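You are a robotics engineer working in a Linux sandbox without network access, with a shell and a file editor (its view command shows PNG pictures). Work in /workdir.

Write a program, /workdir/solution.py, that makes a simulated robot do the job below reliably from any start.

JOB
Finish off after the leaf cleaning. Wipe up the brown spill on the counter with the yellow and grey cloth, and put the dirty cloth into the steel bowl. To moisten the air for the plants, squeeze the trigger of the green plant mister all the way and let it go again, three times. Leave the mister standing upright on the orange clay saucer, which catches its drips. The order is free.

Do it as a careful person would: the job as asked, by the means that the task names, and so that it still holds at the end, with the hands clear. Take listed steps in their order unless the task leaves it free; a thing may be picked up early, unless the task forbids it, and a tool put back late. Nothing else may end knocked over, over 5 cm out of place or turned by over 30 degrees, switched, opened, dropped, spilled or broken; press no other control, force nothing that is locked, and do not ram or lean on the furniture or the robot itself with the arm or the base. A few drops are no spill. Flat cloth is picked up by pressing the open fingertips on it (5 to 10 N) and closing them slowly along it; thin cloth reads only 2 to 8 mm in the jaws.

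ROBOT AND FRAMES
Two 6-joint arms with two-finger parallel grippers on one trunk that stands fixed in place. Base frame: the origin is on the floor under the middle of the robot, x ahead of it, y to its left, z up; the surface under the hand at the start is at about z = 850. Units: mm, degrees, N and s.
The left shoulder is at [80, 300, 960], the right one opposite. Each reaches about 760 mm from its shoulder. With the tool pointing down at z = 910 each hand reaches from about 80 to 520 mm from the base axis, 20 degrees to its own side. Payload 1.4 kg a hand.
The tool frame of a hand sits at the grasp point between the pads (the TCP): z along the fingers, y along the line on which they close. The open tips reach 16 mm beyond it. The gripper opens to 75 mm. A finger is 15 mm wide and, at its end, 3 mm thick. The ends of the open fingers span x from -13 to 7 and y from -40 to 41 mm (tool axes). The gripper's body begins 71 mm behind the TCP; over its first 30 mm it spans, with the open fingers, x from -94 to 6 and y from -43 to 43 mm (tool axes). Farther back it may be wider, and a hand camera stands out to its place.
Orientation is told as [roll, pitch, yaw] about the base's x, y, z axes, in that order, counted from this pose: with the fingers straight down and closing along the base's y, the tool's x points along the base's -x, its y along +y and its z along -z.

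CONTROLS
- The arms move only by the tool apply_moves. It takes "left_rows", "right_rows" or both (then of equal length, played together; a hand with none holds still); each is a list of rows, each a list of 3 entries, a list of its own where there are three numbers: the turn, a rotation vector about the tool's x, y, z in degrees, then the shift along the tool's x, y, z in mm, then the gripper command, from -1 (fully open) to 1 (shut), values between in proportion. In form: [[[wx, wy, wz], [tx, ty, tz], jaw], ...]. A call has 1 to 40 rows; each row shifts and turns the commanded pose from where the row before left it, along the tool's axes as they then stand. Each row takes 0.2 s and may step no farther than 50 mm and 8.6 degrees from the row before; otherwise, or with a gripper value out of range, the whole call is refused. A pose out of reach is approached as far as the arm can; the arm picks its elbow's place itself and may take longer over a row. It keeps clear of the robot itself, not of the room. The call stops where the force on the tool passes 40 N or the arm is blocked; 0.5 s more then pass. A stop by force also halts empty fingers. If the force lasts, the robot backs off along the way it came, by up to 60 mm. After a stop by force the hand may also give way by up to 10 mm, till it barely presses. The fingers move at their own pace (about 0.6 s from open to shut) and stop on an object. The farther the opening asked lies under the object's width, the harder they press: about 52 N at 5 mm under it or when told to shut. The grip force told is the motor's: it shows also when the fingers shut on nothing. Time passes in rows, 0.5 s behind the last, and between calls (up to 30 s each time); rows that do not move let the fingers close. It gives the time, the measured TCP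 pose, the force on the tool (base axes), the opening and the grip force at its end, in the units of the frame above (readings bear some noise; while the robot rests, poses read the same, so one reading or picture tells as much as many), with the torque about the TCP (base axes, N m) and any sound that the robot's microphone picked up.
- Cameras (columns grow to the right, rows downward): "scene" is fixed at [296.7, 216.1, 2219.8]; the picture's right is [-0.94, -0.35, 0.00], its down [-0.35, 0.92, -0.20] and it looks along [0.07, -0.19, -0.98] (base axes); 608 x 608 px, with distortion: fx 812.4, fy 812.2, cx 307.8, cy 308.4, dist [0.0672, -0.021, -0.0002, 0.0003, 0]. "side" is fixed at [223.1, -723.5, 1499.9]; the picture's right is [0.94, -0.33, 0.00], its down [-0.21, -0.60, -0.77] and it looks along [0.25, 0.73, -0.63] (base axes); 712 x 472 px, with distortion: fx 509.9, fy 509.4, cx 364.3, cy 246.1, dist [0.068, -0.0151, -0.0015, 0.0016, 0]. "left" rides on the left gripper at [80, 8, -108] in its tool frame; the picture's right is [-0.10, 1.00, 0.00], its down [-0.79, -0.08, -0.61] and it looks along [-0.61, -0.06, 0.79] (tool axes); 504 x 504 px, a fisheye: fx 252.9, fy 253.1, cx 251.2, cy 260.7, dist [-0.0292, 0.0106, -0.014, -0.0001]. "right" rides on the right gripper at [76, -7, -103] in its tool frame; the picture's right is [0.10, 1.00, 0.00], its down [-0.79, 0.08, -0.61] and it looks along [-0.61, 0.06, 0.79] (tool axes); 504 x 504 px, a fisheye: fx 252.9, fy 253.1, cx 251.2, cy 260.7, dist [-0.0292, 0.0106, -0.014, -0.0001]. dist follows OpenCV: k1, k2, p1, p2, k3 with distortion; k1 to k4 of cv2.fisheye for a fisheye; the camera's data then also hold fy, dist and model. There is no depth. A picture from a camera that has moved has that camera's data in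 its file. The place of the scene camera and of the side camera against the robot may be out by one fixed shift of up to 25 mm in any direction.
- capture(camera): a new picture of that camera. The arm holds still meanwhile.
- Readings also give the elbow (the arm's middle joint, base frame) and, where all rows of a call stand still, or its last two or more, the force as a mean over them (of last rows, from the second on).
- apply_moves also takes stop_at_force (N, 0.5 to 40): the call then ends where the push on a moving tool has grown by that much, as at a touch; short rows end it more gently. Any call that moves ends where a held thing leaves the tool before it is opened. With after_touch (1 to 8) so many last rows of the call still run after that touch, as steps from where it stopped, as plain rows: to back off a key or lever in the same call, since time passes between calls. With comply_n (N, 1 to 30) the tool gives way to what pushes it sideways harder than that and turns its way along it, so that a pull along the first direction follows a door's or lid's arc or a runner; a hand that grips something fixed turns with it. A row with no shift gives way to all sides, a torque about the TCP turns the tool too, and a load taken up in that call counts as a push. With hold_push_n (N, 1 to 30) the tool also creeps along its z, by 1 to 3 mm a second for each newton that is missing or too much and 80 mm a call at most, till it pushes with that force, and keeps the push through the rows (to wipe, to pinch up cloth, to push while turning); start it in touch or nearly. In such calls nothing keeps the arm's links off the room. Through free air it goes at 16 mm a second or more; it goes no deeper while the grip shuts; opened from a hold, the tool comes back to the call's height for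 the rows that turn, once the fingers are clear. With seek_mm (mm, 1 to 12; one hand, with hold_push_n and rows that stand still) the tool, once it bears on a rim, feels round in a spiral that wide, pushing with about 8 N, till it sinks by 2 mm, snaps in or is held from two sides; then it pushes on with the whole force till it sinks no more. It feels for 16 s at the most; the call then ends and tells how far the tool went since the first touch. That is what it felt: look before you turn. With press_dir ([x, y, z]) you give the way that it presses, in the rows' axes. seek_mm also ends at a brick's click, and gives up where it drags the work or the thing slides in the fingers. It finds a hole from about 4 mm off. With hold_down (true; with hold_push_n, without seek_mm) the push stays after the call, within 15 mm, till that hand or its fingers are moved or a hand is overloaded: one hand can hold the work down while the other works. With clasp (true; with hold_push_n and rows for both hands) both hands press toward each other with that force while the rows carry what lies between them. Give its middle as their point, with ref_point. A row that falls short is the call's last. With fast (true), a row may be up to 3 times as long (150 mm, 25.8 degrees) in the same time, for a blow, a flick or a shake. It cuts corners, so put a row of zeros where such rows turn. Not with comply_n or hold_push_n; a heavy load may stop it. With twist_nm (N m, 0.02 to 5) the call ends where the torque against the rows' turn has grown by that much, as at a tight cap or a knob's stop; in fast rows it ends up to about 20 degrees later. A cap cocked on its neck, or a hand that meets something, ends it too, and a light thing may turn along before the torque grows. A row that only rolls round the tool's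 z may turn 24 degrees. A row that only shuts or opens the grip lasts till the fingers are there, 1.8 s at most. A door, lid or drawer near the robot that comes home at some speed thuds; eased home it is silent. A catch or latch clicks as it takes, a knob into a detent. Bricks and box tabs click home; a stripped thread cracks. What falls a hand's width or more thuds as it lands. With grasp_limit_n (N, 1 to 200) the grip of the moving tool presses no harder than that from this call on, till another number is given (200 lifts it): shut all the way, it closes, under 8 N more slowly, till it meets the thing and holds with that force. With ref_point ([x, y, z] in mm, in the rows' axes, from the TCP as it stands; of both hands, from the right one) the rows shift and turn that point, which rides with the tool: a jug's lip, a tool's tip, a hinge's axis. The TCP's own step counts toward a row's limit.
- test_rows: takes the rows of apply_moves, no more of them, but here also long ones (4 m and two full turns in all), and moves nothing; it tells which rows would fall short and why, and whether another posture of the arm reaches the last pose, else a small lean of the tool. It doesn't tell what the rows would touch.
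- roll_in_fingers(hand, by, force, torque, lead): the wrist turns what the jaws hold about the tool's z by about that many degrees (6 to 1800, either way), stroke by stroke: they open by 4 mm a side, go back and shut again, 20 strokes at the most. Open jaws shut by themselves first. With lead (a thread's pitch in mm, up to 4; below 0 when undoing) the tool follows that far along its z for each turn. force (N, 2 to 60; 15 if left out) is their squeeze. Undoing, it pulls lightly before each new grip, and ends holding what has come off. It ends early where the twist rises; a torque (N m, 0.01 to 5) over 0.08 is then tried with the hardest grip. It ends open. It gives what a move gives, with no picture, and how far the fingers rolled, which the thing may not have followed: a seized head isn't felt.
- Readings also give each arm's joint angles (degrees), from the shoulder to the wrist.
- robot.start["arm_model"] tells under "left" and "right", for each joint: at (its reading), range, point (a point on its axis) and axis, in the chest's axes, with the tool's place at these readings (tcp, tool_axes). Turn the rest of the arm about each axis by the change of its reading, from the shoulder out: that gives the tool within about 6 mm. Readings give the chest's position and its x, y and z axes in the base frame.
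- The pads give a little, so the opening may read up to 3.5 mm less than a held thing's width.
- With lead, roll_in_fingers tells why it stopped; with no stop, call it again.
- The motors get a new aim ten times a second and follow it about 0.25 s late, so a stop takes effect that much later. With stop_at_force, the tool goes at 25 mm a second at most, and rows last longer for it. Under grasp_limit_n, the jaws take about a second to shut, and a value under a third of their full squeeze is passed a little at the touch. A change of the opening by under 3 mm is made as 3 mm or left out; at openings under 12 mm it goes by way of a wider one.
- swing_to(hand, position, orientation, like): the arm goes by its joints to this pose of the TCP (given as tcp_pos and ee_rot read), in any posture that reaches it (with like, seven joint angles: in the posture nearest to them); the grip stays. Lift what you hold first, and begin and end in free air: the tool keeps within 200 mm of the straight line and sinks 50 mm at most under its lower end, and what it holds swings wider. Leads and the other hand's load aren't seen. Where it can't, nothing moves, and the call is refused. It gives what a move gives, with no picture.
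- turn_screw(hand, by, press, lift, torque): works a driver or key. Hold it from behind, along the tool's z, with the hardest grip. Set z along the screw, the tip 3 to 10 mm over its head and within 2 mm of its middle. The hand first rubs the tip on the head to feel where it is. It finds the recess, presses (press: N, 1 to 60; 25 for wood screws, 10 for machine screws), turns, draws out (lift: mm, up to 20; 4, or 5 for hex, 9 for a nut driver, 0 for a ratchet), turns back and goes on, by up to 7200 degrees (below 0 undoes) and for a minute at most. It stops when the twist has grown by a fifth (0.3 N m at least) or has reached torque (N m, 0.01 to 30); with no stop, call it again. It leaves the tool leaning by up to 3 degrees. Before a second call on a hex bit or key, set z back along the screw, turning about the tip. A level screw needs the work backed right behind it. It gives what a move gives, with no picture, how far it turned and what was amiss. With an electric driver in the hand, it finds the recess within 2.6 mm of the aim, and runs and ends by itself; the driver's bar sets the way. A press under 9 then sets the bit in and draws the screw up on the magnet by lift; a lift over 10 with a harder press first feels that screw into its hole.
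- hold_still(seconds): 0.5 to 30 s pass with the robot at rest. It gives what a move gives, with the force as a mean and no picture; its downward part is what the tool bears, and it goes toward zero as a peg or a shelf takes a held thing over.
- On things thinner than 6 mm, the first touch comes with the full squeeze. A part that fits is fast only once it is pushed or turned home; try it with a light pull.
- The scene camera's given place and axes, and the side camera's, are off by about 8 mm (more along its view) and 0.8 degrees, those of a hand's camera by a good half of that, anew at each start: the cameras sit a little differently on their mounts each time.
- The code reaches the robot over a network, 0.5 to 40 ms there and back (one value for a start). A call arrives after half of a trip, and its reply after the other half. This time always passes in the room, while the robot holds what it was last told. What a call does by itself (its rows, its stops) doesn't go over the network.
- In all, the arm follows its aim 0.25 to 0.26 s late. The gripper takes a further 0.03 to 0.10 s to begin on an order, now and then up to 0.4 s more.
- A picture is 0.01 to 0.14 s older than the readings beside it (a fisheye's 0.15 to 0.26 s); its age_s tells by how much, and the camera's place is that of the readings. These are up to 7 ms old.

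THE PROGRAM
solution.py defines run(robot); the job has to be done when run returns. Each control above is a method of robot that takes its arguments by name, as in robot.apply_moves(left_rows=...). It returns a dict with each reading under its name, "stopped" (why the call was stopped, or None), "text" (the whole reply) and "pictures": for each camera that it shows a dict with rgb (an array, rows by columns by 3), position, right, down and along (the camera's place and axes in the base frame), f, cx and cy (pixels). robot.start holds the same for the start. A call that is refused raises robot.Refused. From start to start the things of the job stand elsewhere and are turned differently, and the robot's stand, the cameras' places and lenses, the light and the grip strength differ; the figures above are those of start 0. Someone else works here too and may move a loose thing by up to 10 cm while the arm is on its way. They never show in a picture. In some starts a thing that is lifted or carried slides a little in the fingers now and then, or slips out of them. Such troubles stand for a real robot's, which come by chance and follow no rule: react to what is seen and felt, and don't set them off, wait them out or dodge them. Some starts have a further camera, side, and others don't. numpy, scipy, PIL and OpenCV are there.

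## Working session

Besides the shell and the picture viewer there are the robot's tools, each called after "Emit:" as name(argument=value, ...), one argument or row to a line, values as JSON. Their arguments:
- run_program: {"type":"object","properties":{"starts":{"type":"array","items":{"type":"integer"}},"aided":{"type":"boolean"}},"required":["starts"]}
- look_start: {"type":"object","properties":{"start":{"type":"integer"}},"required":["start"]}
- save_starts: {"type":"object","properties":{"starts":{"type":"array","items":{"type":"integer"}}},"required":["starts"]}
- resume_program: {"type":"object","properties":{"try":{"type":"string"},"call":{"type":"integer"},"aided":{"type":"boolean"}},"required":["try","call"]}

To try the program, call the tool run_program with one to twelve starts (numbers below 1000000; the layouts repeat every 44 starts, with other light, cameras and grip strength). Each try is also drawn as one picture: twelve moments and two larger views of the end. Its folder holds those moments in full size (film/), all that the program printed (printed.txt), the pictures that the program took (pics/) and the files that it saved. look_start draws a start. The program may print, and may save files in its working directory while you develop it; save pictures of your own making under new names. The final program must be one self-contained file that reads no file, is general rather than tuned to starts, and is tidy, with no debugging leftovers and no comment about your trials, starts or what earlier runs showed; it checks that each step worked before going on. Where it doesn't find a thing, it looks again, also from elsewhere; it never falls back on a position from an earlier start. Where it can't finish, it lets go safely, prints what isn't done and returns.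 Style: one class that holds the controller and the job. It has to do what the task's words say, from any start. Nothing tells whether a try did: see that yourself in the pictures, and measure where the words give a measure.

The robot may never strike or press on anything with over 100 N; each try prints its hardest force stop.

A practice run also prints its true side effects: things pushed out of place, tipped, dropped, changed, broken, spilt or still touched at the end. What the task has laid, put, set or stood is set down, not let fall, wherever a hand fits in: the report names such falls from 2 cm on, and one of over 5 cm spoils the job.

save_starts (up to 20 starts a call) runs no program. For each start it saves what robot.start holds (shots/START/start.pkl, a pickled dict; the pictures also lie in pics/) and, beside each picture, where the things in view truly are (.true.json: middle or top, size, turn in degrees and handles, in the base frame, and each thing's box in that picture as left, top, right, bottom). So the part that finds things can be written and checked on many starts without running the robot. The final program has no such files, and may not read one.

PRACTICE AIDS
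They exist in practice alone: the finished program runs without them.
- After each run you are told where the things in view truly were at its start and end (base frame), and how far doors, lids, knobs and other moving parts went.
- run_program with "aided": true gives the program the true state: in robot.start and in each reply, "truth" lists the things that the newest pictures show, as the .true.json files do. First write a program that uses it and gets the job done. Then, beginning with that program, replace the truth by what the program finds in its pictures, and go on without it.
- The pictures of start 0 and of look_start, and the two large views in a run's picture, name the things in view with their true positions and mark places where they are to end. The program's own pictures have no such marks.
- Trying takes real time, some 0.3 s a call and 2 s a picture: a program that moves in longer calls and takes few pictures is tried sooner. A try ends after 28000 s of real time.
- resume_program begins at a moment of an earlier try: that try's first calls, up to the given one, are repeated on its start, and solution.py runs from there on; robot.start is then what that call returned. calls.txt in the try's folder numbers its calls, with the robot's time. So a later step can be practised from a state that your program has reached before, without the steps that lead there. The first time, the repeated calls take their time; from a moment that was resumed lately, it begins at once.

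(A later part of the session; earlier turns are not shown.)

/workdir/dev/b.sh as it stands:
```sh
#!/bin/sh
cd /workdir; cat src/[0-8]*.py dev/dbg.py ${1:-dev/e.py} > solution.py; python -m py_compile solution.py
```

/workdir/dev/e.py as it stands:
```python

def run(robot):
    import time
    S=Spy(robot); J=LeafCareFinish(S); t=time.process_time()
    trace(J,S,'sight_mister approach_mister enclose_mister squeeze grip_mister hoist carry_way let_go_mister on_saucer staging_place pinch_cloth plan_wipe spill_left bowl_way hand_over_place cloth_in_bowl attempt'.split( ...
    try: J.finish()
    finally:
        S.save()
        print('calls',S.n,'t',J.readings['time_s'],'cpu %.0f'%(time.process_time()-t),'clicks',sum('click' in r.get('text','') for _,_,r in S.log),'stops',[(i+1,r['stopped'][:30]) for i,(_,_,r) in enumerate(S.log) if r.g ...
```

Emit:
run_program(
  starts=[1053,1045,1049,1032,1012,1013,1014,1015],
)

```text
start 1053: the program ran to its end; ended at 281 s after 208 calls; force stops 0; side effects: none; picture: runs/042_start1053/film.png
truly, at the start (base frame, mm): microfibre cloth middle [507.0, 190.0, 856.0], its own corners [[632.0, 112.0, 853.0], [648.0, 179.0, 858.0], [396.0, 129.0, 859.0], [373.0, 117.0, 854.0]], 57% lying open; steel mixing bowl middle [526.0, -189.0, 912.0], turned -92.0 degrees; trigger of the mister middle [710.0, 79.0, 1030.0], turned to -0.0 degrees (shut 0.0, open 20.0); plant mister middle [710.0, 40.0, 931.0], turned -90.0 degrees; plant saucer middle [827.0, -181.0, 864.0], turned 72.0 degrees; mid-height leaf at the front of the middle plant middle [593.0, 451.0, 1011.0], turned to 0.0 degrees (shut 0.0, open 55.0); wilted leaf middle [658.0, 420.0, 975.0], turned -90.0 degrees; largest low leaf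 at the front of the middle plant middle [610.0, 486.0, 988.0], turned to 0.0 degrees (shut 0.0, open 55.0); low leaf at the front right of the left plant middle [430.0, 609.0, 952.0], turned to 0.5 degrees (shut 0.0, open 55.0); mid-height leaf at the front right of the middle p middle [674.0, 410.0, 1004.0], turned to 0.3 degrees (shut 0.0, open 55.0); long leaf of the back plant middle [680.0, 280.0, 1054.0], turned to 0.4 degrees (shut 0.0, open 55.0); stalk of the mid-height leaf at the front of the m middle [645.0, 479.0, 1003.0], turned to 0.1 degrees (shut 0.0, open -45.0); second largest low leaf at the front of the middle middle [628.0, 513.0, 982.0], turned to -0.0 degrees (shut 0.0, open 55.0); stalk of the largest low leaf at the front of the  middle [652.0, 488.0, 979.0], turned to 0.0 degrees (shut 0.0, open -45.0); smallest low leaf at the front of the middle plant middle [671.0, 470.0, 984.0], turned to 0.0 degrees (shut 0.0, open 55.0); stalk of the mid-height leaf at the front right of middle [685.0, 451.0, 989.0], turned to 0.0 degrees (shut 0.0, open -45.0)
truly, at the end (base frame, mm): microfibre cloth middle [564.0, -181.0, 891.0], its own corners [[554.0, -190.0, 857.0], [566.0, -253.0, 880.0], [498.0, -130.0, 868.0], [514.0, -167.0, 857.0]], 19% lying open; steel mixing bowl middle [526.0, -189.0, 912.0], turned -92.0 degrees; trigger of the mister middle [783.0, -150.0, 1038.0], turned to -0.0 degrees (shut 0.0, open 20.0); plant mister middle [802.0, -184.0, 939.0], turned -60.0 degrees; plant saucer middle [827.0, -181.0, 864.0], turned 72.0 degrees; low leaf at the front right of the left plant middle [430.0, 609.0, 952.0], turned to 0.5 degrees (shut 0.0, open 55.0); mid-height leaf at the front of the middle plant middle [593.0, 451.0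, 1011.0], turned to 0.0 degrees (shut 0.0, open 55.0); dark leaf of the left plant middle [551.0, 563.0, 1040.0], turned to 0.8 degrees (shut 0.0, open 55.0); mid-height leaf at the front right of the left pla middle [489.0, 631.0, 1027.0], turned to 0.0 degrees (shut 0.0, open 55.0); smaller high leaf at the front of the left plant middle [436.0, 683.0, 1077.0], turned to 0.1 degrees (shut 0.0, open 55.0); high leaf at the front of the middle plant middle [619.0, 521.0, 1029.0], turned to 0.1 degrees (shut 0.0, open 55.0); wilted leaf middle [658.0, 420.0, 975.0], turned -90.0 degrees; stalk of the mid-height leaf at the front of the m middle [645.0, 479.0, 1003.0], turned to 0.1 degrees (shut 0.0, open -45.0); second largest low leaf at the front of the middle middle [628.0, 513.0, 982.0], turned to -0.0 degrees (shut 0.0, open 55.0); mid-height leaf at the front right of the middle p middle [674.0, 410.0, 1004.0], turned to 0.3 degrees (shut 0.0, open 55.0); stalk of the low leaf at the front right of the le middle [522.0, 664.0, 985.0], turned to 0.2 degrees (shut 0.0, open -45.0)
truly, parts that move: trigger of the mister turns from 0 (shut) to 20 (open) degrees: -0 at the start, -0 to 20 on the way, -0 at the end; mid-height leaf at the front of the middle plant turns from 0 (shut) to 55 (open) degrees: 0 at the start, 0 to 0 on the way, 0 at the end; largest low leaf at the front of the middle plant turns from 0 (shut) to 55 (open) degrees: 0 at the start, 0 to 0 on the way, 0 at the end; low leaf at the front right of the left plant turns from 0 (shut) to 55 (open) degrees: 0.5 at the start, 0.5 to 0.5 on the way, 0.5 at the end; mid-height leaf at the front right of the middle p turns from 0 (shut) to 55 (open) degrees: 0.3 at the start, 0.3 to 0.3 on the way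, 0.3 at the end; long leaf of the back plant turns from 0 (shut) to 55 (open) degrees: 0.4 at the start, 0.4 to 0.4 on the way, 0.4 at the end; stalk of the mid-height leaf at the front of the m turns from 0 (shut) to -45 (open) degrees: 0.1 at the start, 0.1 to 0.1 on the way, 0.1 at the end; second largest low leaf at the front of the middle turns from 0 (shut) to 55 (open) degrees: -0 at the start, -0 to -0 on the way, -0 at the end

start 1045: the program ran to its end; ended at 195 s after 142 calls; force stops 0; side effects: none; picture: runs/042_start1045/film.png
truly, at the start (base frame, mm): microfibre cloth middle [457.0, 190.0, 856.0], its own corners [[582.0, 112.0, 853.0], [598.0, 179.0, 858.0], [346.0, 129.0, 859.0], [323.0, 117.0, 854.0]], 57% lying open; steel mixing bowl middle [538.0, -197.0, 912.0], turned 95.0 degrees; trigger of the mister middle [660.0, 79.0, 1030.0], turned to -0.0 degrees (shut 0.0, open 20.0); plant mister middle [660.0, 40.0, 931.0], turned -90.0 degrees; plant saucer middle [817.0, -205.0, 864.0], turned 114.0 degrees; mid-height leaf at the front of the middle plant middle [543.0, 451.0, 1011.0], turned to 0.0 degrees (shut 0.0, open 55.0); wilted leaf middle [608.0, 420.0, 975.0], turned -90.0 degrees; largest low leaf at the front of the middle plant middle [560.0, 486.0, 988.0], turned to 0.0 degrees (shut 0.0, open 55.0); mid-height leaf at the front right of the middle p middle [624.0, 410.0, 1004.0], turned to 0.3 degrees (shut 0.0, open 55.0); long leaf of the back plant middle [630.0, 280.0, 1054.0], turned to 0.4 degrees (shut 0.0, open 55.0); stalk of the mid-height leaf at the front of the m middle [595.0, 479.0, 1003.0], turned to 0.1 degrees (shut 0.0, open -45.0); stalk of the largest low leaf at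 the front of the  middle [602.0, 488.0, 979.0], turned to 0.0 degrees (shut 0.0, open -45.0); second largest low leaf at the front of the middle middle [578.0, 513.0, 982.0], turned to -0.0 degrees (shut 0.0, open 55.0); smallest low leaf at the front of the middle plant middle [621.0, 470.0, 984.0], turned to 0.0 degrees (shut 0.0, open 55.0); stalk of the mid-height leaf at the front right of middle [635.0, 451.0, 989.0], turned to 0.0 degrees (shut 0.0, open -45.0); stalk of the smallest low leaf at the front of the middle [631.0, 478.0, 973.0], turned to -0.0 degrees (shut 0.0, open 45.0)
truly, at the end (base frame, mm): microfibre cloth middle [548.0, -190.0, 883.0], its own corners [[502.0, -162.0, 857.0], [555.0, -258.0, 867.0], [492.0, -154.0, 876.0], [501.0, -143.0, 869.0]], 18% lying open; steel mixing bowl middle [538.0, -197.0, 912.0], turned 95.0 degrees; trigger of the mister middle [790.0, -173.0, 1038.0], turned to -0.0 degrees (shut 0.0, open 20.0); plant mister middle [805.0, -209.0, 939.0], turned -66.0 degrees; plant saucer middle [817.0, -205.0, 864.0], turned 115.0 degrees; mid-height leaf at the front of the middle plant middle [543.0, 451.0, 1011.0], turned to 0.0 degrees (shut 0.0, open 55.0); dark leaf of the left plant middle [501.0, 563.0, 1040.0], turned to 0.8 degrees (shut 0.0, open 55.0); low leaf at the front right of the left plant middle [380.0, 609.0, 952.0], turned to 0.5 degrees (shut 0.0, open 55.0); mid-height leaf at the front right of the left pla middle [439.0, 631.0, 1027.0], turned to 0.0 degrees (shut 0.0, open 55.0); wilted leaf middle [608.0, 420.0, 975.0], turned -90.0 degrees; high leaf at the front of the middle plant middle [569.0, 521.0, 1029.0], turned to 0.1 degrees (shut 0.0, open 55.0); stalk of the mid-height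 leaf at the front of the m middle [595.0, 479.0, 1003.0], turned to 0.1 degrees (shut 0.0, open -45.0); smaller high leaf at the front of the left plant middle [386.0, 683.0, 1077.0], turned to 0.1 degrees (shut 0.0, open 55.0); mid-height leaf at the front right of the middle p middle [624.0, 410.0, 1004.0], turned to 0.3 degrees (shut 0.0, open 55.0); long leaf of the back plant middle [630.0, 280.0, 1054.0], turned to 0.4 degrees (shut 0.0, open 55.0); stalk of the high leaf at the front of the middle  middle [609.0, 504.0, 1004.0], turned to 0.0 degrees (shut 0.0, open -45.0)
truly, parts that move: trigger of the mister turns from 0 (shut) to 20 (open) degrees: -0 at the start, -0 to 20 on the way, -0 at the end; mid-height leaf at the front of the middle plant turns from 0 (shut) to 55 (open) degrees: 0 at the start, 0 to 0 on the way, 0 at the end; largest low leaf at the front of the middle plant turns from 0 (shut) to 55 (open) degrees: 0 at the start, 0 to 0 on the way, 0 at the end; mid-height leaf at the front right of the middle p turns from 0 (shut) to 55 (open) degrees: 0.3 at the start, 0.3 to 0.3 on the way, 0.3 at the end; long leaf of the back plant turns from 0 (shut) to 55 (open) degrees: 0.4 at the start, 0.4 to 0.4 on the way, 0.4 at the end; stalk of the mid-height leaf at the front of the m turns from 0 (shut) to -45 (open) degrees: 0.1 at the start, 0.1 to 0.1 on the way, 0.1 at the end; stalk of the largest low leaf at the front of the  turns from 0 (shut) to -45 (open) degrees: 0 at the start, 0 to 0 on the way, 0 at the end; second largest low leaf at the front of the middle turns from 0 (shut) to 55 (open) degrees: -0 at the start, -0 to -0 on the way, -0 at the end

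start 1049: the program ran to its end; ended at 216 s after 164 calls; force stops 0; side effects: none; picture: runs/042_start1049/film.png
truly, at the start (base frame, mm): microfibre cloth middle [457.0, 140.0, 856.0], its own corners [[582.0, 62.0, 853.0], [598.0, 129.0, 858.0], [346.0, 79.0, 859.0], [323.0, 67.0, 854.0]], 57% lying open; steel mixing bowl middle [513.0, -261.0, 912.0], turned -14.0 degrees; trigger of the mister middle [660.0, 29.0, 1030.0], turned to -0.0 degrees (shut 0.0, open 20.0); plant mister middle [660.0, -10.0, 931.0], turned -90.0 degrees; plant saucer middle [778.0, -254.0, 864.0], turned 84.0 degrees; mid-height leaf at the front of the middle plant middle [543.0, 401.0, 1011.0], turned to 0.0 degrees (shut 0.0, open 55.0); wilted leaf middle [608.0, 370.0, 975.0], turned -90.0 degrees; largest low leaf at the front of the middle plant middle [560.0, 436.0, 988.0], turned to 0.0 degrees (shut 0.0, open 55.0); second largest low leaf at the front of the middle middle [578.0, 463.0, 982.0], turned to -0.0 degrees (shut 0.0, open 55.0); mid-height leaf at the front right of the middle p middle [624.0, 360.0, 1004.0], turned to 0.3 degrees (shut 0.0, open 55.0); stalk of the mid-height leaf at the front of the m middle [595.0, 429.0, 1003.0], turned to 0.1 degrees (shut 0.0, open -45.0); stalk of the largest low leaf at the front of the  middle [602.0, 438.0, 979.0], turned to 0.0 degrees (shut 0.0, open -45.0); smallest low leaf at the front of the middle plant middle [621.0, 420.0, 984.0], turned to 0.0 degrees (shut 0.0, open 55.0); stalk of the second largest low leaf at the front  middle [611.0, 451.0, 977.0], turned to -0.0 degrees (shut 0.0, open -45.0); stalk of the mid-height leaf at the front right of middle [635.0, 401.0,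 989.0], turned to 0.0 degrees (shut 0.0, open -45.0); stalk of the smallest low leaf at the front of the middle [631.0, 428.0, 973.0], turned to -0.0 degrees (shut 0.0, open 45.0)
truly, at the end (base frame, mm): microfibre cloth middle [494.0, -257.0, 885.0], its own corners [[470.0, -275.0, 857.0], [473.0, -283.0, 859.0], [451.0, -190.0, 904.0], [447.0, -228.0, 880.0]], 18% lying open; steel mixing bowl middle [513.0, -261.0, 912.0], turned -14.0 degrees; trigger of the mister middle [779.0, -212.0, 1038.0], turned to -0.0 degrees (shut 0.0, open 20.0); plant mister middle [764.0, -248.0, 939.0], turned -112.0 degrees; plant saucer middle [778.0, -254.0, 864.0], turned 84.0 degrees; dark leaf of the left plant middle [501.0, 513.0, 1040.0], turned to 0.8 degrees (shut 0.0, open 55.0); mid-height leaf at the front of the middle plant middle [543.0, 401.0, 1011.0], turned to 0.0 degrees (shut 0.0, open 55.0); largest low leaf at the front of the middle plant middle [560.0, 436.0, 988.0], turned to 0.0 degrees (shut 0.0, open 55.0); high leaf at the front of the middle plant middle [569.0, 471.0, 1029.0], turned to 0.1 degrees (shut 0.0, open 55.0); second largest low leaf at the front of the middle middle [578.0, 463.0, 982.0], turned to -0.0 degrees (shut 0.0, open 55.0); wilted leaf middle [608.0, 370.0, 975.0], turned -90.0 degrees; stalk of the mid-height leaf at the front of the m middle [595.0, 429.0, 1003.0], turned to 0.1 degrees (shut 0.0, open -45.0); stalk of the largest low leaf at the front of the  middle [602.0, 438.0, 979.0], turned to 0.0 degrees (shut 0.0, open -45.0); stalk of the high leaf at the front of the middle  middle [609.0, 454.0, 1004.0], turned to 0.0 degrees (shut 0.0, open -45.0); mid-height leaf at the front right of the middle p middle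 [624.0, 360.0, 1004.0], turned to 0.3 degrees (shut 0.0, open 55.0); stalk of the second largest low leaf at the front  middle [611.0, 451.0, 977.0], turned to -0.0 degrees (shut 0.0, open -45.0)
truly, parts that move: trigger of the mister turns from 0 (shut) to 20 (open) degrees: -0 at the start, -0 to 20 on the way, -0 at the end; mid-height leaf at the front of the middle plant turns from 0 (shut) to 55 (open) degrees: 0 at the start, 0 to 0 on the way, 0 at the end; largest low leaf at the front of the middle plant turns from 0 (shut) to 55 (open) degrees: 0 at the start, 0 to 0 on the way, 0 at the end; second largest low leaf at the front of the middle turns from 0 (shut) to 55 (open) degrees: -0 at the start, -0 to -0 on the way, -0 at the end; mid-height leaf at the front right of the middle p turns from 0 (shut) to 55 (open) degrees: 0.3 at the start, 0.3 to 0.3 on the way, 0.3 at the end; stalk of the mid-height leaf at the front of the m turns from 0 (shut) to -45 (open) degrees: 0.1 at the start, 0.1 to 0.1 on the way, 0.1 at the end; stalk of the largest low leaf at the front of the  turns from 0 (shut) to -45 (open) degrees: 0 at the start, 0 to 0 on the way, 0 at the end; smallest low leaf at the front of the middle plant turns from 0 (shut) to 55 (open) degrees: 0 at the start, 0 to 0 on the way, 0 at the end

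start 1032: the program ran to its end; ended at 210 s after 152 calls; force stops 0; side effects: none; picture: runs/042_start1032/film.png
truly, at the start (base frame, mm): microfibre cloth middle [457.0, 140.0, 856.0], its own corners [[582.0, 62.0, 853.0], [598.0, 129.0, 858.0], [346.0, 79.0, 859.0], [323.0, 67.0, 854.0]], 57% lying open; steel mixing bowl middle [521.0, -265.0, 912.0], turned 88.0 degrees; trigger of the mister middle [660.0, 29.0, 1030.0], turned to -0.0 degrees (shut 0.0, open 20.0); plant mister middle [660.0, -10.0, 931.0], turned -90.0 degrees; plant saucer middle [772.0, -268.0, 864.0], turned 163.0 degrees; mid-height leaf at the front of the middle plant middle [543.0, 401.0, 1011.0], turned to 0.0 degrees (shut 0.0, open 55.0); wilted leaf middle [608.0, 370.0, 975.0], turned -90.0 degrees; largest low leaf at the front of the middle plant middle [560.0, 436.0, 988.0], turned to 0.0 degrees (shut 0.0, open 55.0); mid-height leaf at the front right of the middle p middle [624.0, 360.0, 1004.0], turned to 0.3 degrees (shut 0.0, open 55.0); second largest low leaf at the front of the middle middle [578.0, 463.0, 982.0], turned to -0.0 degrees (shut 0.0, open 55.0); stalk of the mid-height leaf at the front of the m middle [595.0, 429.0, 1003.0], turned to 0.1 degrees (shut 0.0, open -45.0); stalk of the largest low leaf at the front of the  middle [602.0, 438.0, 979.0], turned to 0.0 degrees (shut 0.0, open -45.0); low leaf at the front right of the left plant middle [380.0, 559.0, 952.0], turned to 0.5 degrees (shut 0.0, open 55.0); smallest low leaf at the front of the middle plant middle [621.0, 420.0, 984.0], turned to 0.0 degrees (shut 0.0, open 55.0); stalk of the second largest low leaf at the front  middle [611.0, 451.0, 977.0],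 turned to -0.0 degrees (shut 0.0, open -45.0); stalk of the mid-height leaf at the front right of middle [635.0, 401.0, 989.0], turned to 0.0 degrees (shut 0.0, open -45.0)
truly, at the end (base frame, mm): microfibre cloth middle [501.0, -270.0, 889.0], its own corners [[472.0, -275.0, 858.0], [504.0, -324.0, 865.0], [452.0, -215.0, 889.0], [472.0, -234.0, 861.0]], 16% lying open; steel mixing bowl middle [521.0, -265.0, 912.0], turned 88.0 degrees; trigger of the mister middle [742.0, -244.0, 1038.0], turned to -0.0 degrees (shut 0.0, open 20.0); plant mister middle [768.0, -273.0, 939.0], turned -47.0 degrees; plant saucer middle [772.0, -268.0, 864.0], turned 163.0 degrees; dark leaf of the left plant middle [501.0, 513.0, 1040.0], turned to 0.8 degrees (shut 0.0, open 55.0); mid-height leaf at the front of the middle plant middle [543.0, 401.0, 1011.0], turned to 0.0 degrees (shut 0.0, open 55.0); low leaf at the front right of the left plant middle [380.0, 559.0, 952.0], turned to 0.5 degrees (shut 0.0, open 55.0); high leaf at the front of the middle plant middle [569.0, 471.0, 1029.0], turned to 0.1 degrees (shut 0.0, open 55.0); wilted leaf middle [608.0, 370.0, 975.0], turned -90.0 degrees; stalk of the mid-height leaf at the front of the m middle [595.0, 429.0, 1003.0], turned to 0.1 degrees (shut 0.0, open -45.0); stalk of the high leaf at the front of the middle  middle [609.0, 454.0, 1004.0], turned to 0.0 degrees (shut 0.0, open -45.0); mid-height leaf at the front right of the middle p middle [624.0, 360.0, 1004.0], turned to 0.3 degrees (shut 0.0, open 55.0); stalk of the smaller high leaf at the front of the middle [476.0, 643.0, 1037.0], turned to 0.1 degrees (shut 0.0, open -45.0); smallest low leaf at the front of the middle plant middle [621.0, 420.0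, 984.0], turned to 0.0 degrees (shut 0.0, open 55.0); high leaf at the front left of the middle plant middle [622.0, 460.0, 1027.0], turned to 0.0 degrees (shut 0.0, open 55.0)
truly, parts that move: trigger of the mister turns from 0 (shut) to 20 (open) degrees: -0 at the start, -0 to 20 on the way, -0 at the end; mid-height leaf at the front of the middle plant turns from 0 (shut) to 55 (open) degrees: 0 at the start, 0 to 0 on the way, 0 at the end; largest low leaf at the front of the middle plant turns from 0 (shut) to 55 (open) degrees: 0 at the start, 0 to 0 on the way, 0 at the end; mid-height leaf at the front right of the middle p turns from 0 (shut) to 55 (open) degrees: 0.3 at the start, 0.3 to 0.3 on the way, 0.3 at the end; second largest low leaf at the front of the middle turns from 0 (shut) to 55 (open) degrees: -0 at the start, -0 to -0 on the way, -0 at the end; stalk of the mid-height leaf at the front of the m turns from 0 (shut) to -45 (open) degrees: 0.1 at the start, 0.1 to 0.1 on the way, 0.1 at the end; stalk of the largest low leaf at the front of the  turns from 0 (shut) to -45 (open) degrees: 0 at the start, 0 to 0 on the way, 0 at the end; low leaf at the front right of the left plant turns from 0 (shut) to 55 (open) degrees: 0.5 at the start, 0.5 to 0.5 on the way, 0.5 at the end

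start 1012: the program ran to its end; ended at 201 s after 151 calls; force stops 0; side effects: none; picture: runs/042_start1012/film.png
truly, at the start (base frame, mm): microfibre cloth middle [457.0, 240.0, 856.0], its own corners [[582.0, 162.0, 853.0], [598.0, 229.0, 858.0], [346.0, 179.0, 859.0], [323.0, 167.0, 854.0]], 57% lying open; steel mixing bowl middle [418.0, -163.0, 912.0], turned -82.0 degrees; trigger of the mister middle [660.0, 129.0, 1030.0], turned to -0.0 degrees (shut 0.0, open 20.0); plant mister middle [660.0, 90.0, 931.0], turned -90.0 degrees; plant saucer middle [722.0, -90.0, 864.0], turned 154.0 degrees; wilted leaf middle [608.0, 470.0, 975.0], turned -90.0 degrees; mid-height leaf at the front of the middle plant middle [543.0, 501.0, 1011.0], turned to 0.0 degrees (shut 0.0, open 55.0); long leaf of the back plant middle [630.0, 330.0, 1054.0], turned to 0.4 degrees (shut 0.0, open 55.0); mid-height leaf at the front right of the middle p middle [624.0, 460.0, 1004.0], turned to 0.3 degrees (shut 0.0, open 55.0); largest low leaf at the front of the middle plant middle [560.0, 536.0, 988.0], turned to 0.0 degrees (shut 0.0, open 55.0); front sheet of newspaper middle [665.0, -523.0, 791.0], its own corners [[590.0, -375.0, 775.0], [562.0, -653.0, 771.0], [743.0, -671.0, 798.0], [771.0, -393.0, 801.0]], 100% lying open; stalk of the mid-height leaf at the front of the m middle [595.0, 529.0, 1003.0], turned to 0.1 degrees (shut 0.0, open -45.0); low leaf at the front right of the back plant middle [720.0, 258.0, 923.0], turned to 0.0 degrees (shut 0.0, open 55.0); stalk of the mid-height leaf at the front right of middle [635.0, 501.0, 989.0], turned to 0.0 degrees (shut 0.0, open -45.0); stalk of the largest low leaf at the front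 of the  middle [602.0, 538.0, 979.0], turned to 0.0 degrees (shut 0.0, open -45.0); smallest low leaf at the front of the middle plant middle [621.0, 520.0, 984.0], turned to 0.0 degrees (shut 0.0, open 55.0)
truly, at the end (base frame, mm): microfibre cloth middle [404.0, -166.0, 884.0], its own corners [[392.0, -191.0, 856.0], [374.0, -168.0, 856.0], [325.0, -137.0, 903.0], [332.0, -138.0, 899.0]], 18% lying open; steel mixing bowl middle [418.0, -163.0, 912.0], turned -82.0 degrees; trigger of the mister middle [730.0, -56.0, 1038.0], turned to -0.0 degrees (shut 0.0, open 20.0); plant mister middle [721.0, -94.0, 939.0], turned -103.0 degrees; plant saucer middle [722.0, -90.0, 864.0], turned 154.0 degrees; mid-height leaf at the front of the middle plant middle [543.0, 501.0, 1011.0], turned to 0.0 degrees (shut 0.0, open 55.0); dark leaf of the left plant middle [501.0, 613.0, 1040.0], turned to 0.8 degrees (shut 0.0, open 55.0); wilted leaf middle [608.0, 470.0, 975.0], turned -90.0 degrees; long leaf of the back plant middle [630.0, 330.0, 1054.0], turned to 0.4 degrees (shut 0.0, open 55.0); low leaf at the front right of the left plant middle [380.0, 659.0, 952.0], turned to 0.5 degrees (shut 0.0, open 55.0); high leaf at the front of the middle plant middle [569.0, 571.0, 1029.0], turned to 0.1 degrees (shut 0.0, open 55.0); mid-height leaf at the front right of the middle p middle [624.0, 460.0, 1004.0], turned to 0.3 degrees (shut 0.0, open 55.0); stalk of the mid-height leaf at the front of the m middle [595.0, 529.0, 1003.0], turned to 0.1 degrees (shut 0.0, open -45.0); mid-height leaf at the front right of the left pla middle [439.0, 681.0, 1027.0], turned to 0.0 degrees (shut 0.0, open 55.0); high leaf at the front right of the middle plant middle [635.0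, 505.0, 1031.0], turned to 0.0 degrees (shut 0.0, open 55.0); smallest low leaf at the front of the middle plant middle [621.0, 520.0, 984.0], turned to 0.0 degrees (shut 0.0, open 55.0)
truly, parts that move: trigger of the mister turns from 0 (shut) to 20 (open) degrees: -0 at the start, -0 to 20 on the way, -0 at the end; mid-height leaf at the front of the middle plant turns from 0 (shut) to 55 (open) degrees: 0 at the start, 0 to 0 on the way, 0 at the end; long leaf of the back plant turns from 0 (shut) to 55 (open) degrees: 0.4 at the start, 0.4 to 0.4 on the way, 0.4 at the end; mid-height leaf at the front right of the middle p turns from 0 (shut) to 55 (open) degrees: 0.3 at the start, 0.3 to 0.3 on the way, 0.3 at the end; largest low leaf at the front of the middle plant turns from 0 (shut) to 55 (open) degrees: 0 at the start, 0 to 0 on the way, 0 at the end; stalk of the mid-height leaf at the front of the m turns from 0 (shut) to -45 (open) degrees: 0.1 at the start, 0.1 to 0.1 on the way, 0.1 at the end; low leaf at the front right of the back plant turns from 0 (shut) to 55 (open) degrees: 0 at the start, 0 to 0 on the way, 0 at the end; stalk of the mid-height leaf at the front right of turns from 0 (shut) to -45 (open) degrees: 0 at the start, 0 to 0 on the way, 0 at the end

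start 1013: the program ran to its end; ended at 207 s after 155 calls; force stops 0; side effects: none; picture: runs/042_start1013/film.png
truly, at the start (base frame, mm): microfibre cloth middle [457.0, 190.0, 856.0], its own corners [[582.0, 112.0, 853.0], [598.0, 179.0, 858.0], [346.0, 129.0, 859.0], [323.0, 117.0, 854.0]], 57% lying open; steel mixing bowl middle [422.0, -210.0, 912.0], turned 170.0 degrees; trigger of the mister middle [660.0, 79.0, 1030.0], turned to -0.0 degrees (shut 0.0, open 20.0); plant mister middle [660.0, 40.0, 931.0], turned -90.0 degrees; plant saucer middle [782.0, -128.0, 864.0], turned 66.0 degrees; mid-height leaf at the front of the middle plant middle [543.0, 451.0, 1011.0], turned to 0.0 degrees (shut 0.0, open 55.0); wilted leaf middle [608.0, 420.0, 975.0], turned -90.0 degrees; largest low leaf at the front of the middle plant middle [560.0, 486.0, 988.0], turned to 0.0 degrees (shut 0.0, open 55.0); mid-height leaf at the front right of the middle p middle [624.0, 410.0, 1004.0], turned to 0.3 degrees (shut 0.0, open 55.0); long leaf of the back plant middle [630.0, 280.0, 1054.0], turned to 0.4 degrees (shut 0.0, open 55.0); stalk of the mid-height leaf at the front of the m middle [595.0, 479.0, 1003.0], turned to 0.1 degrees (shut 0.0, open -45.0); stalk of the largest low leaf at the front of the  middle [602.0, 488.0, 979.0], turned to 0.0 degrees (shut 0.0, open -45.0); second largest low leaf at the front of the middle middle [578.0, 513.0, 982.0], turned to -0.0 degrees (shut 0.0, open 55.0); smallest low leaf at the front of the middle plant middle [621.0, 470.0, 984.0], turned to 0.0 degrees (shut 0.0, open 55.0); stalk of the mid-height leaf at the front right of middle [635.0, 451.0, 989.0], turned to 0.0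 degrees (shut 0.0, open -45.0); stalk of the smallest low leaf at the front of the middle [631.0, 478.0, 973.0], turned to -0.0 degrees (shut 0.0, open 45.0)
truly, at the end (base frame, mm): microfibre cloth middle [402.0, -209.0, 887.0], its own corners [[404.0, -238.0, 857.0], [410.0, -255.0, 868.0], [365.0, -145.0, 899.0], [374.0, -157.0, 875.0]], 17% lying open; steel mixing bowl middle [422.0, -210.0, 912.0], turned 170.0 degrees; trigger of the mister middle [759.0, -87.0, 1038.0], turned to -0.0 degrees (shut 0.0, open 20.0); plant mister middle [772.0, -124.0, 939.0], turned -71.0 degrees; plant saucer middle [782.0, -128.0, 864.0], turned 66.0 degrees; mid-height leaf at the front of the middle plant middle [543.0, 451.0, 1011.0], turned to 0.0 degrees (shut 0.0, open 55.0); low leaf at the front right of the left plant middle [380.0, 609.0, 952.0], turned to 0.5 degrees (shut 0.0, open 55.0); wilted leaf middle [608.0, 420.0, 975.0], turned -90.0 degrees; second largest low leaf at the front of the middle middle [578.0, 513.0, 982.0], turned to -0.0 degrees (shut 0.0, open 55.0); mid-height leaf at the front right of the middle p middle [624.0, 410.0, 1004.0], turned to 0.3 degrees (shut 0.0, open 55.0); long leaf of the back plant middle [630.0, 280.0, 1054.0], turned to 0.4 degrees (shut 0.0, open 55.0); stalk of the largest low leaf at the front of the  middle [602.0, 488.0, 979.0], turned to 0.0 degrees (shut 0.0, open -45.0); high leaf at the front right of the middle plant middle [635.0, 455.0, 1031.0], turned to 0.0 degrees (shut 0.0, open 55.0); stalk of the second largest low leaf at the front  middle [611.0, 501.0, 977.0], turned to -0.0 degrees (shut 0.0, open -45.0); larger mid-height leaf at the front left of the ba middle [672.0, 370.0, 1028.0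], turned to 0.1 degrees (shut 0.0, open 55.0); larger high leaf at the front left of the back pla middle [707.0, 383.0, 1074.0], turned to 0.0 degrees (shut 0.0, open 55.0)
truly, parts that move: trigger of the mister turns from 0 (shut) to 20 (open) degrees: -0 at the start, -0 to 20 on the way, -0 at the end; mid-height leaf at the front of the middle plant turns from 0 (shut) to 55 (open) degrees: 0 at the start, 0 to 0 on the way, 0 at the end; largest low leaf at the front of the middle plant turns from 0 (shut) to 55 (open) degrees: 0 at the start, 0 to 0 on the way, 0 at the end; mid-height leaf at the front right of the middle p turns from 0 (shut) to 55 (open) degrees: 0.3 at the start, 0.3 to 0.3 on the way, 0.3 at the end; long leaf of the back plant turns from 0 (shut) to 55 (open) degrees: 0.4 at the start, 0.4 to 0.4 on the way, 0.4 at the end; stalk of the mid-height leaf at the front of the m turns from 0 (shut) to -45 (open) degrees: 0.1 at the start, 0.1 to 0.1 on the way, 0.1 at the end; stalk of the largest low leaf at the front of the  turns from 0 (shut) to -45 (open) degrees: 0 at the start, 0 to 0 on the way, 0 at the end; second largest low leaf at the front of the middle turns from 0 (shut) to 55 (open) degrees: -0 at the start, -0 to -0 on the way, -0 at the end

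start 1014: the program ran to its end; ended at 302 s after 197 calls; force stops 0; side effects: mister tipped; mister trigger was pressed out of turn; picture: runs/042_start1014/film.png
truly, at the start (base frame, mm): microfibre cloth middle [457.0, 140.0, 856.0], its own corners [[582.0, 62.0, 853.0], [598.0, 129.0, 858.0], [346.0, 79.0, 859.0], [323.0, 67.0, 854.0]], 57% lying open; steel mixing bowl middle [431.0, -269.0, 912.0], turned 7.0 degrees; trigger of the mister middle [660.0, 29.0, 1030.0], turned to -0.0 degrees (shut 0.0, open 20.0); plant mister middle [660.0, -10.0, 931.0], turned -90.0 degrees; plant saucer middle [810.0, -165.0, 864.0], turned 155.0 degrees; mid-height leaf at the front of the middle plant middle [543.0, 401.0, 1011.0], turned to 0.0 degrees (shut 0.0, open 55.0); low leaf at the front right of the left plant middle [380.0, 559.0, 952.0], turned to 0.5 degrees (shut 0.0, open 55.0); dark leaf of the left plant middle [501.0, 513.0, 1040.0], turned to 0.8 degrees (shut 0.0, open 55.0); largest low leaf at the front of the middle plant middle [560.0, 436.0, 988.0], turned to 0.0 degrees (shut 0.0, open 55.0); wilted leaf middle [608.0, 370.0, 975.0], turned -90.0 degrees; mid-height leaf at the front right of the left pla middle [439.0, 581.0, 1027.0], turned to 0.0 degrees (shut 0.0, open 55.0); high leaf at the front of the middle plant middle [569.0, 471.0, 1029.0], turned to 0.1 degrees (shut 0.0, open 55.0); stalk of the mid-height leaf at the front of the m middle [595.0, 429.0, 1003.0], turned to 0.1 degrees (shut 0.0, open -45.0); second largest low leaf at the front of the middle middle [578.0, 463.0, 982.0], turned to -0.0 degrees (shut 0.0, open 55.0); mid-height leaf at the front right of the middle p middle [624.0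, 360.0, 1004.0], turned to 0.3 degrees (shut 0.0, open 55.0); stalk of the largest low leaf at the front of the  middle [602.0, 438.0, 979.0], turned to 0.0 degrees (shut 0.0, open -45.0)
truly, at the end (base frame, mm): microfibre cloth middle [419.0, -276.0, 884.0], its own corners [[374.0, -333.0, 890.0], [391.0, -304.0, 865.0], [404.0, -231.0, 857.0], [379.0, -277.0, 857.0]], 19% lying open; steel mixing bowl middle [431.0, -269.0, 912.0], turned 7.0 degrees; trigger of the mister middle [629.0, -150.0, 866.0], turned to -0.0 degrees (shut 0.0, open 20.0); plant mister middle [589.0, -53.0, 883.0], turned 42.0 degrees; plant saucer middle [810.0, -165.0, 864.0], turned 155.0 degrees; low leaf at the front right of the left plant middle [380.0, 559.0, 952.0], turned to 0.5 degrees (shut 0.0, open 55.0); dark leaf of the left plant middle [501.0, 513.0, 1040.0], turned to 0.8 degrees (shut 0.0, open 55.0); mid-height leaf at the front of the middle plant middle [543.0, 401.0, 1011.0], turned to 0.0 degrees (shut 0.0, open 55.0); mid-height leaf at the front right of the left pla middle [439.0, 581.0, 1027.0], turned to 0.0 degrees (shut 0.0, open 55.0); smaller high leaf at the front of the left plant middle [386.0, 633.0, 1077.0], turned to 0.1 degrees (shut 0.0, open 55.0); high leaf at the front of the middle plant middle [569.0, 471.0, 1029.0], turned to 0.1 degrees (shut 0.0, open 55.0); wilted leaf middle [608.0, 370.0, 975.0], turned -90.0 degrees; stalk of the mid-height leaf at the front of the m middle [595.0, 429.0, 1003.0], turned to 0.1 degrees (shut 0.0, open -45.0); stalk of the low leaf at the front right of the le middle [472.0, 614.0, 985.0], turned to 0.2 degrees (shut 0.0, open -45.0); larger high leaf at the front of the left plant middle [472.0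, 638.0, 1076.0], turned to 0.3 degrees (shut 0.0, open 55.0); stalk of the high leaf at the front of the middle  middle [609.0, 454.0, 1004.0], turned to 0.0 degrees (shut 0.0, open -45.0)
truly, parts that move: trigger of the mister turns from 0 (shut) to 20 (open) degrees: -0 at the start, -0 to 20 on the way, -0 at the end; mid-height leaf at the front of the middle plant turns from 0 (shut) to 55 (open) degrees: 0 at the start, 0 to 0 on the way, 0 at the end; low leaf at the front right of the left plant turns from 0 (shut) to 55 (open) degrees: 0.5 at the start, 0.5 to 0.5 on the way, 0.5 at the end; dark leaf of the left plant turns from 0 (shut) to 55 (open) degrees: 0.8 at the start, 0.8 to 0.8 on the way, 0.8 at the end; largest low leaf at the front of the middle plant turns from 0 (shut) to 55 (open) degrees: 0 at the start, 0 to 0 on the way, 0 at the end; mid-height leaf at the front right of the left pla turns from 0 (shut) to 55 (open) degrees: 0 at the start, 0 to 0 on the way, 0 at the end; high leaf at the front of the middle plant turns from 0 (shut) to 55 (open) degrees: 0.1 at the start, 0.1 to 0.1 on the way, 0.1 at the end; stalk of the mid-height leaf at the front of the m turns from 0 (shut) to -45 (open) degrees: 0.1 at the start, 0.1 to 0.1 on the way, 0.1 at the end
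Not done: misting (could not find the mister)
Not done: mister on the saucer (could not find the mister)

start 1015: the program ran to its end; ended at 208 s after 154 calls; force stops 0; side effects: none; picture: runs/042_start1015/film.png
truly, at the start (base frame, mm): microfibre cloth middle [457.0, 190.0, 856.0], its own corners [[582.0, 112.0, 853.0], [598.0, 179.0, 858.0], [346.0, 129.0, 859.0], [323.0, 117.0, 854.0]], 57% lying open; steel mixing bowl middle [450.0, -220.0, 912.0], turned -90.0 degrees; trigger of the mister middle [660.0, 79.0, 1030.0], turned to -0.0 degrees (shut 0.0, open 20.0); plant mister middle [660.0, 40.0, 931.0], turned -90.0 degrees; plant saucer middle [756.0, -255.0, 864.0], turned 93.0 degrees; mid-height leaf at the front of the middle plant middle [543.0, 451.0, 1011.0], turned to 0.0 degrees (shut 0.0, open 55.0); wilted leaf middle [608.0, 420.0, 975.0], turned -90.0 degrees; largest low leaf at the front of the middle plant middle [560.0, 486.0, 988.0], turned to 0.0 degrees (shut 0.0, open 55.0); low leaf at the front right of the left plant middle [380.0, 609.0, 952.0], turned to 0.5 degrees (shut 0.0, open 55.0); long leaf of the back plant middle [630.0, 280.0, 1054.0], turned to 0.4 degrees (shut 0.0, open 55.0); dark leaf of the left plant middle [501.0, 563.0, 1040.0], turned to 0.8 degrees (shut 0.0, open 55.0); mid-height leaf at the front right of the middle p middle [624.0, 410.0, 1004.0], turned to 0.3 degrees (shut 0.0, open 55.0); stalk of the mid-height leaf at the front of the m middle [595.0, 479.0, 1003.0], turned to 0.1 degrees (shut 0.0, open -45.0); high leaf at the front of the middle plant middle [569.0, 521.0, 1029.0], turned to 0.1 degrees (shut 0.0, open 55.0); second largest low leaf at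 the front of the middle middle [578.0, 513.0, 982.0], turned to -0.0 degrees (shut 0.0, open 55.0); mid-height leaf at the front right of the left pla middle [439.0, 631.0, 1027.0], turned to 0.0 degrees (shut 0.0, open 55.0)
truly, at the end (base frame, mm): microfibre cloth middle [440.0, -224.0, 881.0], its own corners [[419.0, -257.0, 857.0], [426.0, -242.0, 860.0], [373.0, -175.0, 895.0], [381.0, -178.0, 886.0]], 18% lying open; steel mixing bowl middle [450.0, -220.0, 912.0], turned -90.0 degrees; trigger of the mister middle [745.0, -223.0, 1038.0], turned to -0.0 degrees (shut 0.0, open 20.0); plant mister middle [749.0, -262.0, 939.0], turned -84.0 degrees; plant saucer middle [756.0, -255.0, 864.0], turned 93.0 degrees; mid-height leaf at the front of the middle plant middle [543.0, 451.0, 1011.0], turned to 0.0 degrees (shut 0.0, open 55.0); dark leaf of the left plant middle [501.0, 563.0, 1040.0], turned to 0.8 degrees (shut 0.0, open 55.0); low leaf at the front right of the left plant middle [380.0, 609.0, 952.0], turned to 0.5 degrees (shut 0.0, open 55.0); largest low leaf at the front of the middle plant middle [560.0, 486.0, 988.0], turned to 0.0 degrees (shut 0.0, open 55.0); mid-height leaf at the front right of the left pla middle [439.0, 631.0, 1027.0], turned to 0.0 degrees (shut 0.0, open 55.0); high leaf at the front of the middle plant middle [569.0, 521.0, 1029.0], turned to 0.1 degrees (shut 0.0, open 55.0); wilted leaf middle [608.0, 420.0, 975.0], turned -90.0 degrees; stalk of the mid-height leaf at the front of the m middle [595.0, 479.0, 1003.0], turned to 0.1 degrees (shut 0.0, open -45.0); second largest low leaf at the front of the middle middle [578.0, 513.0, 982.0], turned to -0.0 degrees (shut 0.0, open 55.0); smaller high leaf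 at the front of the left plant middle [386.0, 683.0, 1077.0], turned to 0.1 degrees (shut 0.0, open 55.0); mid-height leaf at the front right of the middle p middle [624.0, 410.0, 1004.0], turned to 0.3 degrees (shut 0.0, open 55.0)
truly, parts that move: trigger of the mister turns from 0 (shut) to 20 (open) degrees: -0 at the start, -0 to 20 on the way, -0 at the end; mid-height leaf at the front of the middle plant turns from 0 (shut) to 55 (open) degrees: 0 at the start, 0 to 0 on the way, 0 at the end; largest low leaf at the front of the middle plant turns from 0 (shut) to 55 (open) degrees: 0 at the start, 0 to 0 on the way, 0 at the end; low leaf at the front right of the left plant turns from 0 (shut) to 55 (open) degrees: 0.5 at the start, 0.5 to 0.5 on the way, 0.5 at the end; long leaf of the back plant turns from 0 (shut) to 55 (open) degrees: 0.4 at the start, 0.4 to 0.4 on the way, 0.4 at the end; dark leaf of the left plant turns from 0 (shut) to 55 (open) degrees: 0.8 at the start, 0.8 to 0.8 on the way, 0.8 at the end; mid-height leaf at the front right of the middle p turns from 0 (shut) to 55 (open) degrees: 0.3 at the start, 0.3 to 0.3 on the way, 0.3 at the end; stalk of the mid-height leaf at the front of the m turns from 0 (shut) to -45 (open) degrees: 0.1 at the start, 0.1 to 0.1 on the way, 0.1 at the end
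```

View /workdir/runs/042_start1014/film.png

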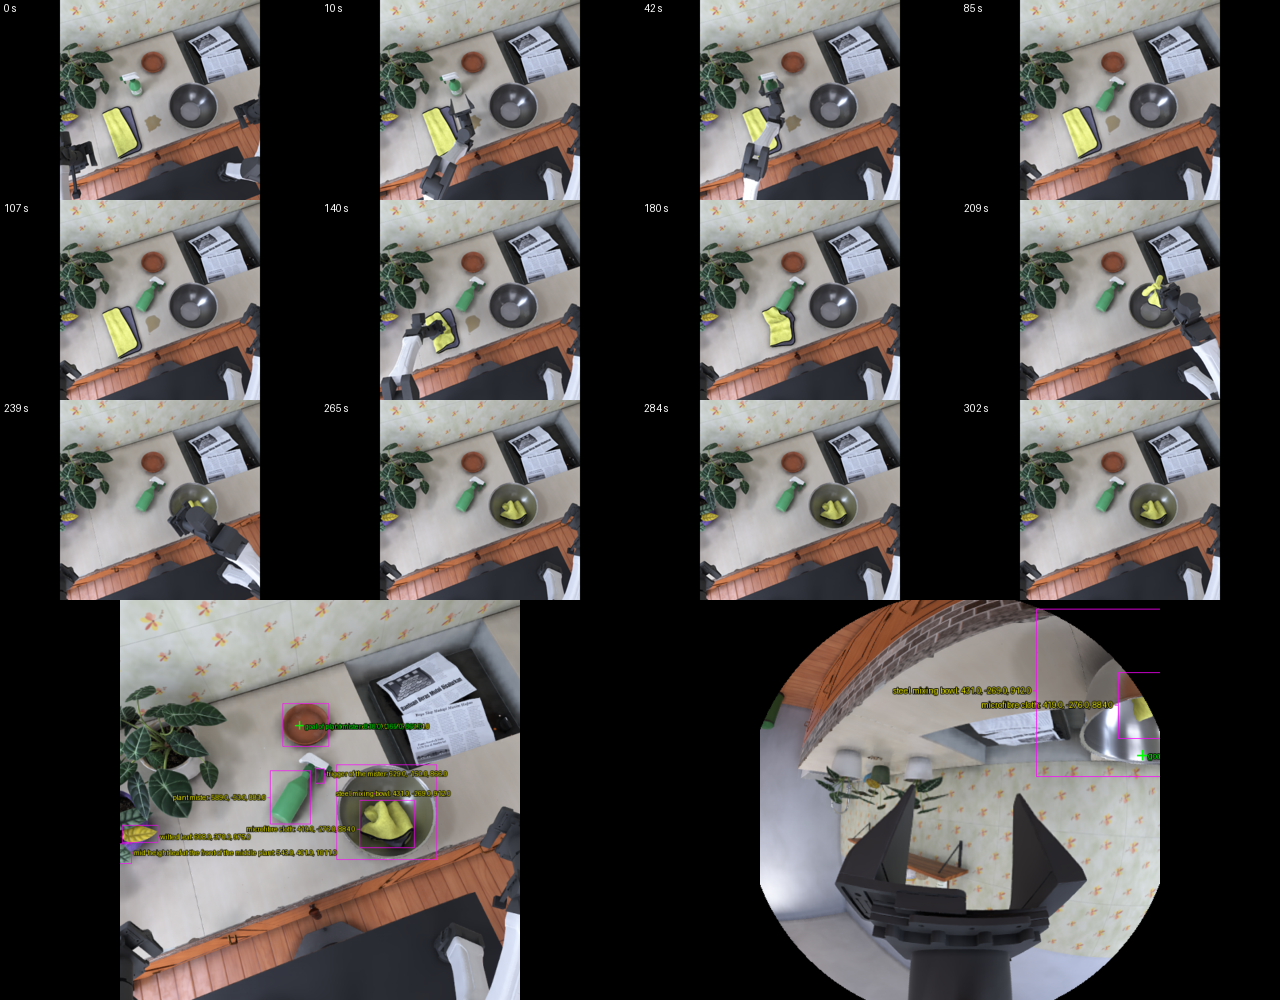

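```bash
cd /workdir && ls runs/042_start1014 runs/042_start1014/pics | head -80 | tr '\n' ' '; echo; head -c 5000 runs/042_start1014/calls.txt | cut -c1-110 | head -75
```

```text
runs/042_start1014: calls.txt film film.png pics printed.txt solution.py  runs/042_start1014/pics: 000_left.json 000_left.png 000_right.json 000_right.png 000_scene.json 000_scene.png 000_side.json 000_side.png 001_scene.json 001_scene.png 002_scene.json 002_scene.png 006_scene.json 006_scene.png 008_scene.json 008_scene.png 010_scene.json 010_scene.png 012_left.json 012_left.png 015_left.json 015_left.png 019_left.json 019_left.png 020_scene.json 020_scene.png 025_left.json 025_left.png 030_left.json 030_left.png 034_left.json 034_left.png 037_left.json 037_left.png 041_left.json 041_left.png 044_left.json 044_left.png 048_scene.json 048_scene.png 050_scene.json 050_scene.png 051_side.json 051_side.png 054_left.json 054_left.png 059_right.json 059_right.png 064_scene.json 064_scene.png 065_scene.json 065_scene.png 066_side.json 066_side.png 069_left.json 069_left.png 074_right.json 074_right.png 079_scene.json 079_scene.png 080_scene.json 080_scene.png 081_side.json 081_side.png 084_left.json 084_left.png 089_right.json 089_right.png 094_scene.json 094_scene.png 095_scene.json 
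1 0.1 s capture
2 0.4 s capture
3 3.9 s apply_moves
4 6.0 s apply_moves
5 6.0 s capture
6 8.0 s apply_moves
7 8.0 s capture
8 10.4 s apply_moves
9 10.4 s capture
10 11.7 s hold_still
11 11.7 s capture
12 13.1 s apply_moves
13 14.1 s hold_still
14 14.1 s capture
15 15.1 s apply_moves
16 16.1 s hold_still
17 16.1 s capture
18 16.1 s capture
19 17.3 s apply_moves
20 18.0 s apply_moves
21 18.9 s apply_moves
22 19.9 s hold_still
23 19.9 s capture
24 22.1 s apply_moves
25 24.0 s apply_moves
26 25.0 s hold_still
27 25.0 s capture
28 27.7 s hold_still
29 28.7 s hold_still
30 28.7 s capture
31 31.3 s hold_still
32 32.3 s hold_still
33 32.3 s capture
34 35.0 s hold_still
35 36.0 s hold_still
36 36.0 s capture
37 38.6 s hold_still
38 39.6 s hold_still
39 39.6 s capture
40 42.2 s hold_still
41 46.2 s apply_moves
42 46.2 s capture
43 50.4 s apply_moves
44 50.4 s capture
45 50.7 s capture
46 54.0 s apply_moves
47 55.0 s hold_still
48 55.0 s capture
49 57.9 s apply_moves
50 61.6 s apply_moves
51 62.6 s hold_still
52 62.6 s capture
53 66.0 s apply_moves
54 67.6 s apply_moves
55 68.9 s apply_moves
56 68.9 s capture
57 69.1 s capture
58 69.4 s capture
59 72.7 s apply_moves
60 73.7 s hold_still
61 73.7 s capture
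62 76.6 s apply_moves
63 80.3 s apply_moves
64 81.3 s hold_still
65 81.3 s capture
66 84.7 s apply_moves
67 86.2 s apply_moves
68 87.6 s apply_moves
69 87.6 s capture
70 87.8 s capture
71 88.1 s capture
72 91.4 s apply_moves
73 92.4 s hold_still
74 92.4 s capture
75 95.4 s apply_moves
```

```bash
cd /workdir && python -c "
import cv2,numpy as np
d='runs/042_start1014/pics/'
ims=[cv2.imread(d+n+'_left.png')[20:420,100:400] for n in ('015','019','025','030','044')]
cv2.imwrite('dev/m.png',np.hstack(ims))
" && sh dev/b.sh
```

```text
(no output)
```

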